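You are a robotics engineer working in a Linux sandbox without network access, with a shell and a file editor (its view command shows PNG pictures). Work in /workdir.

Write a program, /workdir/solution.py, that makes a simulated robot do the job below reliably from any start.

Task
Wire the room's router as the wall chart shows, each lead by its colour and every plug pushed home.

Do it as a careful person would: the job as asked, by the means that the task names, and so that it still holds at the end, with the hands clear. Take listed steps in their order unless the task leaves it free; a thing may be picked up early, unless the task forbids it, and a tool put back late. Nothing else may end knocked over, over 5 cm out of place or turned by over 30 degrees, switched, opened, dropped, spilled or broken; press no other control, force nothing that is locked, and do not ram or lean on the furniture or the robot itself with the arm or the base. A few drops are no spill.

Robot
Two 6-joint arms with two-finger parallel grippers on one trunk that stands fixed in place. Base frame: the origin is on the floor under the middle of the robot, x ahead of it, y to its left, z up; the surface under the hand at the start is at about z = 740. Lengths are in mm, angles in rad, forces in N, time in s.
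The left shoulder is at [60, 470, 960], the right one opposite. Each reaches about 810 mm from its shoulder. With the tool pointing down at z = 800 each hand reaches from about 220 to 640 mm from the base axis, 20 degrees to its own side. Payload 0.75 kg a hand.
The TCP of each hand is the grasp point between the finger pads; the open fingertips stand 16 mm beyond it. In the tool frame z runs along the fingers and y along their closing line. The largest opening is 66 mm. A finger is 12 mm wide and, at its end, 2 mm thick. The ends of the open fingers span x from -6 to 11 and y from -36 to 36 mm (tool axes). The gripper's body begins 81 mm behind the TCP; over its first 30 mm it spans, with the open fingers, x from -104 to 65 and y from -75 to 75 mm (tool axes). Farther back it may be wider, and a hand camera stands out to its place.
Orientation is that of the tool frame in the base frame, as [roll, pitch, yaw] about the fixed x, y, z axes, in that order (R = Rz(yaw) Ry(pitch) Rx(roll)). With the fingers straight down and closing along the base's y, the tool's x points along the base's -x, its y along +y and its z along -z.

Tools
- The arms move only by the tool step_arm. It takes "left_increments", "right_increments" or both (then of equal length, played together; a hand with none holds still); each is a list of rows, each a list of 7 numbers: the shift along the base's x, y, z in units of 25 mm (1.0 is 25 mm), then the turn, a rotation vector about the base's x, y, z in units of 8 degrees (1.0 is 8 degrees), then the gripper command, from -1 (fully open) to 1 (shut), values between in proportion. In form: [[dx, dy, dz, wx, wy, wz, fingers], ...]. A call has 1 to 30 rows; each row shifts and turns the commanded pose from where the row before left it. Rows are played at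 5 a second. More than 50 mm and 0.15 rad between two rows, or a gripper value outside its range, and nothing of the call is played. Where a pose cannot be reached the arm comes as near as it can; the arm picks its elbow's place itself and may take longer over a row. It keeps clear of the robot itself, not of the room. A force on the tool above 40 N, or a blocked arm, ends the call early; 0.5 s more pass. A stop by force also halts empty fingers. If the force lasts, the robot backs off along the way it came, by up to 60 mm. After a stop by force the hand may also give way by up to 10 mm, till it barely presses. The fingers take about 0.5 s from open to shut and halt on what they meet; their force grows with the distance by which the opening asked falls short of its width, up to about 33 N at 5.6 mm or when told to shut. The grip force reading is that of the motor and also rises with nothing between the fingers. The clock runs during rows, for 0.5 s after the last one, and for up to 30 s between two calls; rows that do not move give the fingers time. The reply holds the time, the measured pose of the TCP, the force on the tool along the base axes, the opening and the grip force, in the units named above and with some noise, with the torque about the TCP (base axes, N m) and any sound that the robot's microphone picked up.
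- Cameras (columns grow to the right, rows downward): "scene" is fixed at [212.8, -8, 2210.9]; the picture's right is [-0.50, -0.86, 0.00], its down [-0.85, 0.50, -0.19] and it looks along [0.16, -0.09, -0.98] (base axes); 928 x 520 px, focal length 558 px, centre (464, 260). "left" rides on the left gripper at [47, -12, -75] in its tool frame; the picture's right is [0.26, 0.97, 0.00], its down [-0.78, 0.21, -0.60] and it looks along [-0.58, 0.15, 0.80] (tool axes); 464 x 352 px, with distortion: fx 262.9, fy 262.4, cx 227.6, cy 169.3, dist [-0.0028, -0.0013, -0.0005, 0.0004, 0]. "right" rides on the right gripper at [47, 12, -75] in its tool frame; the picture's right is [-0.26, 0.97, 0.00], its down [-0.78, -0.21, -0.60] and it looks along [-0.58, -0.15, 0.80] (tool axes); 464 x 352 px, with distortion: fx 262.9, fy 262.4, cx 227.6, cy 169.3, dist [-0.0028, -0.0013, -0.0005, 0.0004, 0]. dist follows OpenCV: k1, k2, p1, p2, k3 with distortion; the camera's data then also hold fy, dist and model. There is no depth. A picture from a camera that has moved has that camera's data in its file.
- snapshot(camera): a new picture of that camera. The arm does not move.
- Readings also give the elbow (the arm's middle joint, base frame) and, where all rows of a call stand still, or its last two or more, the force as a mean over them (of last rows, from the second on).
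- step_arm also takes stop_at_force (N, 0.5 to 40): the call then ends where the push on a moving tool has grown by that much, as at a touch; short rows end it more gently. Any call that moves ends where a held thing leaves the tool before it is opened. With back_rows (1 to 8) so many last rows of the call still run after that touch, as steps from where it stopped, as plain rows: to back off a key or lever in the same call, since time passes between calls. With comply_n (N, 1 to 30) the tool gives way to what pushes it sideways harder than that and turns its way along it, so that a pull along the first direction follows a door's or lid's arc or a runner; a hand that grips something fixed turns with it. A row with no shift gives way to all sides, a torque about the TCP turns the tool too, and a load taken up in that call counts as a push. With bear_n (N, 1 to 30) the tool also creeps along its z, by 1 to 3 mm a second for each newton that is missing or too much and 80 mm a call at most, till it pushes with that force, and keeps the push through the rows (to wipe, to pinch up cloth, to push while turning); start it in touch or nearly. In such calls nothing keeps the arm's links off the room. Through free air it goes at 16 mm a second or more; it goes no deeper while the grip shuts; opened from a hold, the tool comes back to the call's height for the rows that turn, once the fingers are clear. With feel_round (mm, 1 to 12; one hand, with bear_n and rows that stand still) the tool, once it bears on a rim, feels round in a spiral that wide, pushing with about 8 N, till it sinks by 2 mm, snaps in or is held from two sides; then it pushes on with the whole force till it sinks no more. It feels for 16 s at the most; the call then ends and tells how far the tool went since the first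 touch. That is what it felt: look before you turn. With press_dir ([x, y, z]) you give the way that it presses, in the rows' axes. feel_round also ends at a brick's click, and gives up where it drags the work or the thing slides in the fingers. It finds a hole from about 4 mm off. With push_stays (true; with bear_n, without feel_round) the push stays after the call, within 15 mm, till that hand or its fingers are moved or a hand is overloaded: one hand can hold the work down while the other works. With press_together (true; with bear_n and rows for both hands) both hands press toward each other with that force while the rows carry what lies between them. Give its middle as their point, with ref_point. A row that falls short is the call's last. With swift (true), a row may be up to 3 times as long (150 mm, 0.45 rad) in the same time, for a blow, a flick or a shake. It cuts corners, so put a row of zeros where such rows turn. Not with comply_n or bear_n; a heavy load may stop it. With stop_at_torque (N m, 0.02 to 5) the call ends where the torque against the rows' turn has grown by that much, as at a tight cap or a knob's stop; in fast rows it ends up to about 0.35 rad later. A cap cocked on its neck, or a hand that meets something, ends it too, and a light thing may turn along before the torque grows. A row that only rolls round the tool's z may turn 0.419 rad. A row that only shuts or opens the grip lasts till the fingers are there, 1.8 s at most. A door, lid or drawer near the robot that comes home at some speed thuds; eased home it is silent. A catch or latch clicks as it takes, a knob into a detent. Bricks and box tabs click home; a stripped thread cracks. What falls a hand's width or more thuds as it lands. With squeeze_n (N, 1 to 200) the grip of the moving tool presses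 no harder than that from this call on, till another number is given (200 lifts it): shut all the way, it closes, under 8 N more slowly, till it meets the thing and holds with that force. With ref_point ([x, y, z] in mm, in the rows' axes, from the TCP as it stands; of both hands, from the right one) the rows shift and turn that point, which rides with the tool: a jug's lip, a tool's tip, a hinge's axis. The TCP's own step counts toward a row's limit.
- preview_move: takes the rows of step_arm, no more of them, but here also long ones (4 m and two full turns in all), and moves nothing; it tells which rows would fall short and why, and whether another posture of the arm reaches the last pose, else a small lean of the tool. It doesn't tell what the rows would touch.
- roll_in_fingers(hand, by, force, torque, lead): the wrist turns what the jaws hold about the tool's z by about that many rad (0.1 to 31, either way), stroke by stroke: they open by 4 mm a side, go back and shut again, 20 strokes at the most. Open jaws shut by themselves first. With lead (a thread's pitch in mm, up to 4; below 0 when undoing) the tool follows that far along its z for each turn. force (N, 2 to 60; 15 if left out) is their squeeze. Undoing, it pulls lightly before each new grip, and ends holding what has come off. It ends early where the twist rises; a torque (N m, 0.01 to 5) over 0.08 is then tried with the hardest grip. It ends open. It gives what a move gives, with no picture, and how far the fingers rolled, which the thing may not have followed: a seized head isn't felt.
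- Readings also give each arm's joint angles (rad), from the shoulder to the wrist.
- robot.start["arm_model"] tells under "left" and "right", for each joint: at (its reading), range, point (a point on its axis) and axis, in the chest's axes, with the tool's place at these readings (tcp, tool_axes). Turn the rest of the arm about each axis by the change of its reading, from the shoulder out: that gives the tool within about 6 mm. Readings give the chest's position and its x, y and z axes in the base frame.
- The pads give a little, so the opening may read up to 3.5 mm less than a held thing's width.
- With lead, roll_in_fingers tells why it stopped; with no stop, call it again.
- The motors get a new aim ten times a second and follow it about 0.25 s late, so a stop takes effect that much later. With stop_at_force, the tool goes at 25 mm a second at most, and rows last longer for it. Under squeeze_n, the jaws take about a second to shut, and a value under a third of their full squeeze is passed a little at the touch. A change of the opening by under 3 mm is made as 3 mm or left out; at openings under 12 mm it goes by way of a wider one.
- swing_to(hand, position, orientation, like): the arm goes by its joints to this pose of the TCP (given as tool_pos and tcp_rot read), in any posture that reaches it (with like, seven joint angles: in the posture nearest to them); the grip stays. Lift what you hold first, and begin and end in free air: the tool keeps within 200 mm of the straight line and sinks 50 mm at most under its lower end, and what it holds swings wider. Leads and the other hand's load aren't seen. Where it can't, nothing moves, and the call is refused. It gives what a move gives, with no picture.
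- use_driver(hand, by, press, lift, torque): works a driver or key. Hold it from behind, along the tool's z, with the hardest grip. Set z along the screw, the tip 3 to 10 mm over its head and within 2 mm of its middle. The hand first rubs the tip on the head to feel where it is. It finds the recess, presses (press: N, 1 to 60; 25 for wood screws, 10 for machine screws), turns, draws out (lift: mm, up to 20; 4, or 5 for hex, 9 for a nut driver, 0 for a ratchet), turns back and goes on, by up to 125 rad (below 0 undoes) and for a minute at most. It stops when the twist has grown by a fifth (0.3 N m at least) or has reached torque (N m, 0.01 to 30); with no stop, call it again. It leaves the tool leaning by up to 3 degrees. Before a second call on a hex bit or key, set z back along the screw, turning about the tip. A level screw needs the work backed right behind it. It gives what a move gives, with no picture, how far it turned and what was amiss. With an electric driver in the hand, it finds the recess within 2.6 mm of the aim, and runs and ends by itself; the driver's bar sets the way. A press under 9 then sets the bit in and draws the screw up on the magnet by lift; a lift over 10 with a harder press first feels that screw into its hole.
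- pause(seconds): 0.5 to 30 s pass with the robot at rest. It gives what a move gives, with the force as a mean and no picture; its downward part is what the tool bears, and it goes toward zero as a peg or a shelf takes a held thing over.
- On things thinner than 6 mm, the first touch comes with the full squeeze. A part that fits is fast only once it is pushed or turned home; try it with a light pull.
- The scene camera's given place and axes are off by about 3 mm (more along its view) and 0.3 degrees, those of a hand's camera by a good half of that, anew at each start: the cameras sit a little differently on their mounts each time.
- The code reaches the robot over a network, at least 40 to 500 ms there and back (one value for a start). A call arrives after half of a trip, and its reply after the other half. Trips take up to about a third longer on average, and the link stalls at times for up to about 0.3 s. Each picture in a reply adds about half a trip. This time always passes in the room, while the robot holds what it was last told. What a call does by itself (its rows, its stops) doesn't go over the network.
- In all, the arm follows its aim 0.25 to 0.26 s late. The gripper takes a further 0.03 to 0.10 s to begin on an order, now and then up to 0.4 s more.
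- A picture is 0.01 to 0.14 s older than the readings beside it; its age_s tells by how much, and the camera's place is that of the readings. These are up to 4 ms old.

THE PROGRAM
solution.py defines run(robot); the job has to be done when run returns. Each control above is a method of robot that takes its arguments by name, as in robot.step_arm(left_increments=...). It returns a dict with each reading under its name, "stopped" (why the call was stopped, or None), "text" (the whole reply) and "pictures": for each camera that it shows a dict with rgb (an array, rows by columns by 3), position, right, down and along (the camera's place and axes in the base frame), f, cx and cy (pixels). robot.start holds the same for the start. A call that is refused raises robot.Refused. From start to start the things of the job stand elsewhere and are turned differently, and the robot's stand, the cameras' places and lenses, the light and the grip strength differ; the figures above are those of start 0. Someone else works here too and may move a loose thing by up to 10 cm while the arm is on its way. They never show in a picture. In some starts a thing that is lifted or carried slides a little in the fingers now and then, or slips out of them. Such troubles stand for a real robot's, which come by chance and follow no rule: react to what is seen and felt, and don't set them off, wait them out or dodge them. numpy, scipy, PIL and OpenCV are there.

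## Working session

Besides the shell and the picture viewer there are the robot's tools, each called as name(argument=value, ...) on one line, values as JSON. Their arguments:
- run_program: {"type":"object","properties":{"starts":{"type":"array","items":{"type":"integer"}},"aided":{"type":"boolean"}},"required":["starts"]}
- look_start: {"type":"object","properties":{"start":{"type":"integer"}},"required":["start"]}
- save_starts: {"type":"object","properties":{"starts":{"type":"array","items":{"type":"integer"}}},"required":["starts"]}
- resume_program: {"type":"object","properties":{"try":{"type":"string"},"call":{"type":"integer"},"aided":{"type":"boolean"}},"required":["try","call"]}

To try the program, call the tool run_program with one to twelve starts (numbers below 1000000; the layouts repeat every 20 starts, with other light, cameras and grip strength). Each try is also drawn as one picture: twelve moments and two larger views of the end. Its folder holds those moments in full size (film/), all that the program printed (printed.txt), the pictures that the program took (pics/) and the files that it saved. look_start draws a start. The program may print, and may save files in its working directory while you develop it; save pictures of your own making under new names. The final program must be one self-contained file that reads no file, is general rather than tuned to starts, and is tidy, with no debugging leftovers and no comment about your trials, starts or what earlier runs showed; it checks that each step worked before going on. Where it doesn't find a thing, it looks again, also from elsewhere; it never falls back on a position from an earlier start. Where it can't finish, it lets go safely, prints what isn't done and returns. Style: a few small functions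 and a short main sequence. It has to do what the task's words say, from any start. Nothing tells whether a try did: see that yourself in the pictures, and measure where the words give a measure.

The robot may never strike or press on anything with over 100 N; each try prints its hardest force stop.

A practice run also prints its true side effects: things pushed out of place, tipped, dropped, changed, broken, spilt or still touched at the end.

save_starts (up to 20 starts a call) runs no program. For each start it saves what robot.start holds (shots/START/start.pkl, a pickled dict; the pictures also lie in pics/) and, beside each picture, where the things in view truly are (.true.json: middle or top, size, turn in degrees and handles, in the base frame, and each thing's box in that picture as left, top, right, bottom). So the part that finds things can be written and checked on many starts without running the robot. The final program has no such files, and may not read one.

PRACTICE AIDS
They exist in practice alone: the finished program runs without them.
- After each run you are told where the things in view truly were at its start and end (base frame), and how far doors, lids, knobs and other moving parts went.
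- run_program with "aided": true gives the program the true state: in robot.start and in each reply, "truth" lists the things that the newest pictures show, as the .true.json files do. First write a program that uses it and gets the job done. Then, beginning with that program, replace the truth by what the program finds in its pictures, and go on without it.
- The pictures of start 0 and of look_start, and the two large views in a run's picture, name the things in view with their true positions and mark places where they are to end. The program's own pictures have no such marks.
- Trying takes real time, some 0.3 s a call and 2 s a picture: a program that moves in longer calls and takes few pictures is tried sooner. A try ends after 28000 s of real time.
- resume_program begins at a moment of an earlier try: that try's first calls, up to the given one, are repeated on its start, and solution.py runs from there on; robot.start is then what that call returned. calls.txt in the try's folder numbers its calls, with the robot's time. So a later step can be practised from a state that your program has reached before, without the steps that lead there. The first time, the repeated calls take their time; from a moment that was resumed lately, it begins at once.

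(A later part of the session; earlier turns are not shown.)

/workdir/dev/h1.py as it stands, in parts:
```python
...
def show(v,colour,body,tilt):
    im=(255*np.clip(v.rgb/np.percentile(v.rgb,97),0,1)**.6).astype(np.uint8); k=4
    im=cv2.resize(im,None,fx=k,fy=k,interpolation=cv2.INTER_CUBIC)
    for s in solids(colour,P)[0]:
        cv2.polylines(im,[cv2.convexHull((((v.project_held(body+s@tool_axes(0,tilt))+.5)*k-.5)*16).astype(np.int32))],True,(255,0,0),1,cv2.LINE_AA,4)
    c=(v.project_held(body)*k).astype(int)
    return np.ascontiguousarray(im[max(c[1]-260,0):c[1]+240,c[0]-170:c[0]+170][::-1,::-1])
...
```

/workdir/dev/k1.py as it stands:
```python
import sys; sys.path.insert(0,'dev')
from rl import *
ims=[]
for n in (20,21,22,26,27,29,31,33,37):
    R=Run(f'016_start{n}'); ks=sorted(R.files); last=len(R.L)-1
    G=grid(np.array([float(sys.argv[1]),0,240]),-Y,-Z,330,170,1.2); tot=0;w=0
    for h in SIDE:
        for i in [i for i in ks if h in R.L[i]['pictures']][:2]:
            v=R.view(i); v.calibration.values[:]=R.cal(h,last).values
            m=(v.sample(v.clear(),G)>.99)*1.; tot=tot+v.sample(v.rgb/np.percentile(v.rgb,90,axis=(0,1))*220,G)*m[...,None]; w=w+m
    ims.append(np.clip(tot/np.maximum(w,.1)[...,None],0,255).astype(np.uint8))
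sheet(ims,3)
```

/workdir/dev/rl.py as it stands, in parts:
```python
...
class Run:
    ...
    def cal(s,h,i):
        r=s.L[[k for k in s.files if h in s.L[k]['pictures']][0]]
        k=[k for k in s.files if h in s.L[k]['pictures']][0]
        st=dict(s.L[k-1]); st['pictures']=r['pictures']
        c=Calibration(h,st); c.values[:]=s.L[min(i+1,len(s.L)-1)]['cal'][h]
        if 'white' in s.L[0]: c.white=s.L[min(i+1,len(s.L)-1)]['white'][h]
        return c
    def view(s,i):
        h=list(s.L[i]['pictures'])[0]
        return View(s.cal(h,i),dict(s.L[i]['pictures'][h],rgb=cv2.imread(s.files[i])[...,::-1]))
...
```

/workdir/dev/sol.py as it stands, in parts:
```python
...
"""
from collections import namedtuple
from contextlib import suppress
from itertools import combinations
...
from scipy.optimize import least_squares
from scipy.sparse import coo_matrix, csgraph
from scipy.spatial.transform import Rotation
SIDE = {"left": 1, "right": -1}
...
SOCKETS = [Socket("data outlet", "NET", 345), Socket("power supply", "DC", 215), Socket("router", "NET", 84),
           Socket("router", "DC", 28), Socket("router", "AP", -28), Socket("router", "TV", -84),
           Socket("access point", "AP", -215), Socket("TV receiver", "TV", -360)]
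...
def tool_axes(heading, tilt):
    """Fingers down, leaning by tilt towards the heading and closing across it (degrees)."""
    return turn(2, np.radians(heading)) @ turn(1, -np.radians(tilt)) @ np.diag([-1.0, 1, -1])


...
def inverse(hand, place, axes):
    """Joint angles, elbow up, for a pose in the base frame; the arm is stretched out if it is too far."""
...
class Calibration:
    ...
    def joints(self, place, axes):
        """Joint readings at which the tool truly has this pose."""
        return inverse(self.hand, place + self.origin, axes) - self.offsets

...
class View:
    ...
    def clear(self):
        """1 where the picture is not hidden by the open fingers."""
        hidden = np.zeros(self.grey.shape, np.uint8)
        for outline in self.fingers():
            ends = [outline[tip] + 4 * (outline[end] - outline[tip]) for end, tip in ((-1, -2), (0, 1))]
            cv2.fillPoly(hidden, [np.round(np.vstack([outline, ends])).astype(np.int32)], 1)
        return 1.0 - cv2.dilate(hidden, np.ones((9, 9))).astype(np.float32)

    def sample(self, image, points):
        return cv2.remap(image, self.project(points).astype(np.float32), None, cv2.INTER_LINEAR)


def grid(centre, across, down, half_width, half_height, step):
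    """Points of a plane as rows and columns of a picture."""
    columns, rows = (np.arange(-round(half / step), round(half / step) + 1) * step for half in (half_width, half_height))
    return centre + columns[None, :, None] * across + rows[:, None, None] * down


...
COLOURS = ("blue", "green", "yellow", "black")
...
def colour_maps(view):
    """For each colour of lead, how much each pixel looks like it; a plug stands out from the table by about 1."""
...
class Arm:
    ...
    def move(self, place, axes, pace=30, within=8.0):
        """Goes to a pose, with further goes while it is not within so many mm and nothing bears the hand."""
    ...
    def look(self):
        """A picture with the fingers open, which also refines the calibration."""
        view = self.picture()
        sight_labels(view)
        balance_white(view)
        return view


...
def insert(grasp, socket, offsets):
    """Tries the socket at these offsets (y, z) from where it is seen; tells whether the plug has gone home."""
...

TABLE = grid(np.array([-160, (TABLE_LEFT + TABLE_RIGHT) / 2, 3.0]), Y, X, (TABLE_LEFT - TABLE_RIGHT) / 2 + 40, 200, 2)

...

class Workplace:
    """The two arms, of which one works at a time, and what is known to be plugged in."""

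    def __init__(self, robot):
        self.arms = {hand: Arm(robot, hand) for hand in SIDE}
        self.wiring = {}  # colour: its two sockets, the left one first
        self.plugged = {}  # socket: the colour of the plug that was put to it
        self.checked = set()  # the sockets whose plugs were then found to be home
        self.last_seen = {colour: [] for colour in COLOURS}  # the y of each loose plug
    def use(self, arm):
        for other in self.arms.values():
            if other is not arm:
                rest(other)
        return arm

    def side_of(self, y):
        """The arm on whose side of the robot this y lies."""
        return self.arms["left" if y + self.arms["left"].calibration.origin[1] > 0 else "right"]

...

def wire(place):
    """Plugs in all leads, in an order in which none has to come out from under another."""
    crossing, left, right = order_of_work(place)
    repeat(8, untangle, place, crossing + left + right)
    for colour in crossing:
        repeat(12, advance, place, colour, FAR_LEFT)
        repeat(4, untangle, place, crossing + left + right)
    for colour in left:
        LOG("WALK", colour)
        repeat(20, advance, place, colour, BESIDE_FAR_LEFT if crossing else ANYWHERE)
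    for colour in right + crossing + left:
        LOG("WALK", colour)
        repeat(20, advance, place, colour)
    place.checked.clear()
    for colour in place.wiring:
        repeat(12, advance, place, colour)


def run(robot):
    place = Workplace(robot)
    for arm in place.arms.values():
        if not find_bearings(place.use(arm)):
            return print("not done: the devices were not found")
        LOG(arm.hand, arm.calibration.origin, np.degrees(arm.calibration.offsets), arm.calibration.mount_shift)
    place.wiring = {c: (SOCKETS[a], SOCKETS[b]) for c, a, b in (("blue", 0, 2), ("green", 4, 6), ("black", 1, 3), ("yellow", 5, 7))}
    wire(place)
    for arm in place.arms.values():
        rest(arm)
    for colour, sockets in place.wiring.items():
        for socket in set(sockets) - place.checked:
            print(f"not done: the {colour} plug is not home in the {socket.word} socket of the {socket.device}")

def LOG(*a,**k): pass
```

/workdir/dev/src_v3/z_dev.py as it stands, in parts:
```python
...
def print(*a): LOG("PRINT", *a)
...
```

View /workdir/view/m.png

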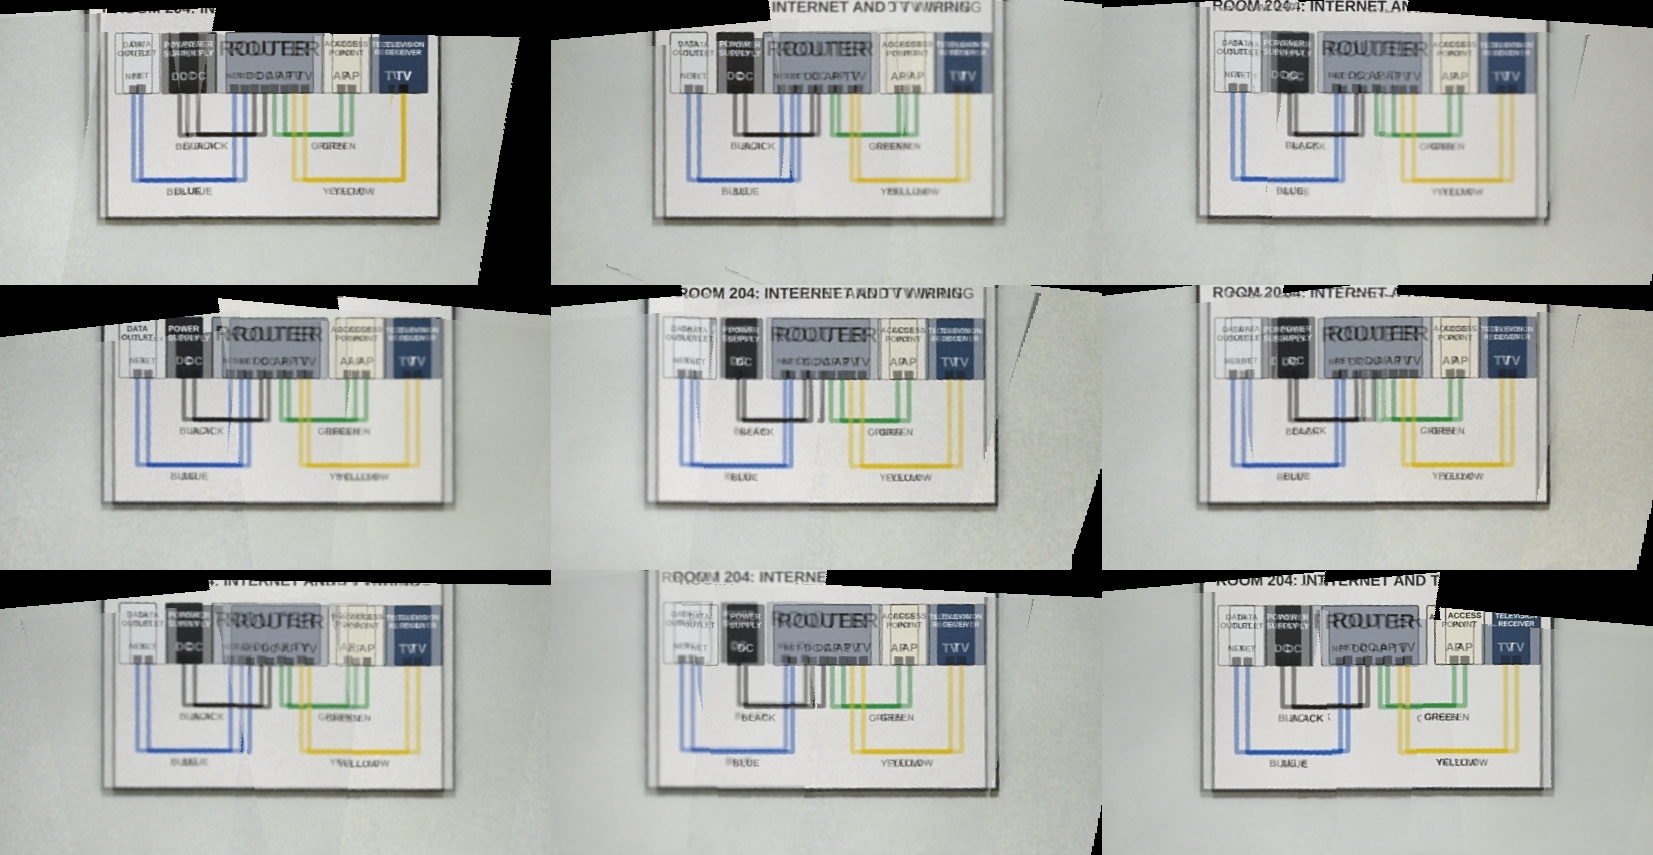

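```bash
cd /workdir && python - <<'P'
p=open('src/p1.py').read()
p=p.replace("from collections import namedtuple\n","from collections import Counter, namedtuple\n")
p=p.replace("from scipy.sparse import","from scipy.signal import find_peaks\nfrom scipy.sparse import")
open('src/p1.py','w').write(p)
p=open('src/p6.py').read()
p=p.replace('''class Workplace:''','''def chart_colours(view):
    """The colours of the lines that run down from the chart's eight sockets, from left to right, if all show."""
    wall = grid(np.array([WALL, 0, 270]), -Y, -Z, 330, 150, 1)
    ink = -np.log(view.sample(view.rgb, wall).min(axis=2) + 8)
    lines = cv2.erode(cv2.morphologyEx(ink, cv2.MORPH_TOPHAT, np.ones((1, 17))), np.ones((15, 1)))
    tints = {colour: cv2.blur(view.sample(tint, wall), (3, 15)) for colour, tint in colour_maps(view).items()}
    tints["black"][:] = 0.2
    votes = Counter()
    for row, line in enumerate(lines * view.sample(view.clear(), wall)):
        colours = [max(COLOURS, key=lambda c: tints[c][row, column]) for column in find_peaks(line, 0.35, distance=12)[0]]
        runs = [tuple(colours[first:first + len(SOCKETS)]) for first in range(len(colours))]
        votes.update(run for run in runs if sorted(run) == sorted(2 * COLOURS) and run[0] != "black" != run[-1])
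    LOG("chart", votes.most_common(3))
    return next((colours for colours, count in votes.most_common(1) if count > 12), None)


def read_chart(place):
    """For each colour the two sockets that the wall chart joins; it shows the sockets in the order of the row."""
    for x, y, height, tilt in ((-170, 0, 250, 35), (-200, 40, 280, 35), (-200, -40, 280, 35), (-130, 0, 230, 45)):
        arm = place.use(place.side_of(y))
        arm.move(np.array([x, y, height]), tool_axes(8 * SIDE[arm.hand], tilt), pace=40, within=20)
        colours = chart_colours(arm.look())
        if colours:
            return {colour: [s for s, c in zip(SOCKETS, colours) if c == colour] for colour in COLOURS}
    return {}


class Workplace:''')
p=p.replace('''TABLE = grid(''','''WALL = 255  # its x
TABLE = grid(''')
open('src/p6.py','w').write(p)
p=open('src/p7.py').read()
a=p.index('    place.wiring = {c:'); b=p.index('    wire(place)\n')
p=p[:a]+'''    place.wiring = read_chart(place)
    if not place.wiring:
        return print("not done: the wall chart could not be read")
'''+p[b:]
open('src/p7.py','w').write(p)
P
sh dev/build.sh; python dev/k1.py 255
cat > dev/k2.py <<'E'
import sys; sys.path.insert(0,'dev')
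from rl import *
import sol; sol.LOG=print
for n in (20,21,22,26,27,29,31,33,34,36,37,38):
    R=Run(f'016_start{n}'); ks=sorted(R.files); last=len(R.L)-1
    for h in SIDE:
        for i in [i for i in ks if h in R.L[i]['pictures']][1:2]:
            v=R.view(i); c=R.cal(h,last); v.calibration.values[:]=c.values; v.calibration.white=c.white
            print(n,h,end=' '); chart_colours(v)
for h in SIDE:
  for y0 in (-165,35):
    class A: pass
    for x,y,z,t in ((-170, 0, 250, 35), (-200, 40, 280, 35), (-200, -40, 280, 35), (-130, 0, 230, 45)):
        if (y+y0>0)==(h=='left'): print(h,y0,np.round(inverse(h,np.array([525+x,y+y0,740+z]),tool_axes(8*SIDE[h],t)),2).tolist())
E
python dev/k2.py
```

```text
20 left chart []
20 right chart []
21 left chart []
21 right chart []
22 left chart []
22 right chart []
26 left chart []
26 right chart []
27 left chart []
27 right chart [(('blue', 'black', 'blue', 'black', 'green', 'yellow', 'green', 'yellow'), 38)]
29 left chart []
29 right chart [(('blue', 'black', 'blue', 'black', 'green', 'yellow', 'green', 'yellow'), 38)]
31 left chart []
31 right chart []
33 left chart []
33 right chart [(('blue', 'black', 'blue', 'black', 'green', 'yellow', 'green', 'yellow'), 38)]
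34 left chart []
34 right chart [(('blue', 'black', 'blue', 'black', 'green', 'yellow', 'green', 'yellow'), 39)]
36 left chart []
36 right chart [(('blue', 'black', 'blue', 'black', 'green', 'yellow', 'green', 'yellow'), 39)]
37 left chart []
37 right chart []
38 left chart []
38 right chart [(('blue', 'black', 'blue', 'black', 'green', 'yellow', 'green', 'yellow'), 38)]
left 35 [-1.19, -0.9, 1.06, 0.62, 1.31, -1.46]
left 35 [-1.22, -1.09, 1.25, 0.62, 1.32, -1.49]
left 35 [-1.17, -0.84, 1.1, 0.82, 1.2, -1.57]
right -165 [1.06, -1.29, 1.63, -0.65, 1.08, 1.47]
right -165 [1.17, -1.24, 1.46, -0.63, 1.24, 1.49]
right -165 [1.08, -1.47, 1.74, -0.63, 1.15, 1.44]
right -165 [1.03, -1.2, 1.66, -0.91, 0.97, 1.65]
right 35 [1.27, -0.84, 0.85, -0.61, 1.47, 1.44]
```

View /workdir/view/m.png

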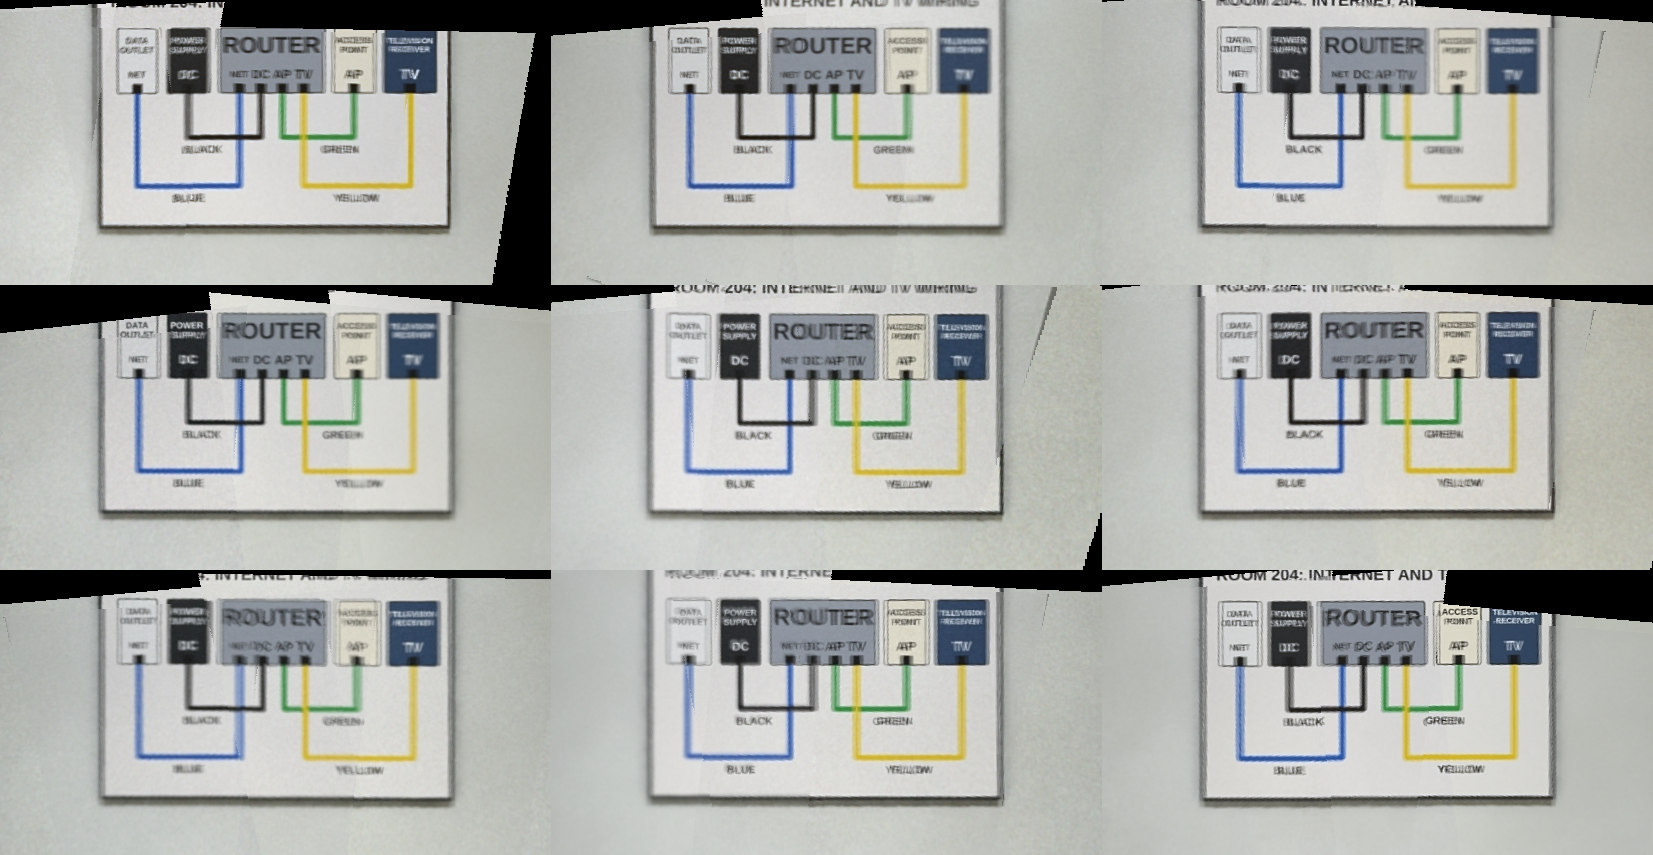

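```bash
cd /workdir && cat > dev/k3.py <<'E'
import sys; sys.path.insert(0,'dev')
from rl import *
R=Run('016_start27'); ks=sorted(R.files)
for h in SIDE:
    v=R.view([i for i in ks if h in R.L[i]['pictures']][3])
    for x,z,t in ((-170,250,35),(-170,280,30),(-200,280,35),(-130,230,45),(-170,250,25)):
      o=[]
      for hd in (-12,-8,-4,0,4,8,12):
        v.joints=v.calibration.joints(np.array([x,0,z]),tool_axes(hd,t))
        G=grid(np.array([255,0,280]),-Y,-Z,330,20,2); m=(v.sample(v.clear(),G)>.99).all(axis=0); ys=G[0,m,1]
        o.append((int(ys.max()),int(ys.min())) if len(ys) else None)
      print(h,x,z,t,o)
E
python dev/k3.py
```

```text
left -170 250 35 [(182, -248), (218, -210), (256, -174), (296, -142), (330, -110), (330, -74), (330, -38)]
left -170 280 30 [(182, -248), (218, -212), (260, -174), (310, -136), (330, -100), (330, -64), (330, -28)]
left -200 280 35 [(184, -258), (222, -218), (262, -182), (304, -146), (330, -112), (330, -74), (330, -34)]
left -130 230 45 [(156, -218), (186, -186), (220, -154), (256, -124), (294, -96), (330, -68), (330, -32)]
left -170 250 25 [(198, -258), (234, -220), (274, -184), (322, -146), (330, -110), (330, -74), (330, -40)]
right -170 250 35 [(48, -330), (78, -330), (110, -330), (140, -296), (174, -256), (208, -218), (246, -184)]
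right -170 280 30 [(48, -330), (78, -330), (110, -330), (142, -300), (174, -258), (208, -218), (246, -184)]
right -200 280 35 [(46, -330), (78, -330), (110, -330), (144, -306), (180, -262), (216, -222), (254, -186)]
right -130 230 45 [(40, -330), (66, -330), (94, -294), (122, -256), (152, -220), (184, -188), (216, -156)]
right -170 250 25 [(56, -330), (86, -330), (116, -330), (150, -316), (182, -274), (218, -234), (256, -198)]
```

```bash
cd /workdir; wc -l src/*; cat dev/build.sh dev/lg.sh
```

```text
  324 src/p1.py
  138 src/p2.py
  117 src/p3.py
  158 src/p5.py
  171 src/p6.py
  301 src/p7.py
   36 src/z_dev.py
 1245 total
#!/bin/sh
cd /workdir; python - <<'P'
import glob
s='\n\n'.join(open(f).read() for f in sorted(glob.glob('src/p*.py')))
open('dev/sol.py','w').write(s+'\ndef LOG(*a,**k): pass\n')
open('solution.py','w').write(s+'\n\n'+open('src/z_dev.py').read())
P
python -c "import sys; sys.path.insert(0,'/workdir'); import solution"
#!/bin/sh
# lg.sh RUN : short log
grep -v -e '   push' -e '   glide' -e '   down' -e '] seen' -e 'heard: snap.]$' /workdir/runs/$1/log.txt | cut -c1-${2:-170}
```

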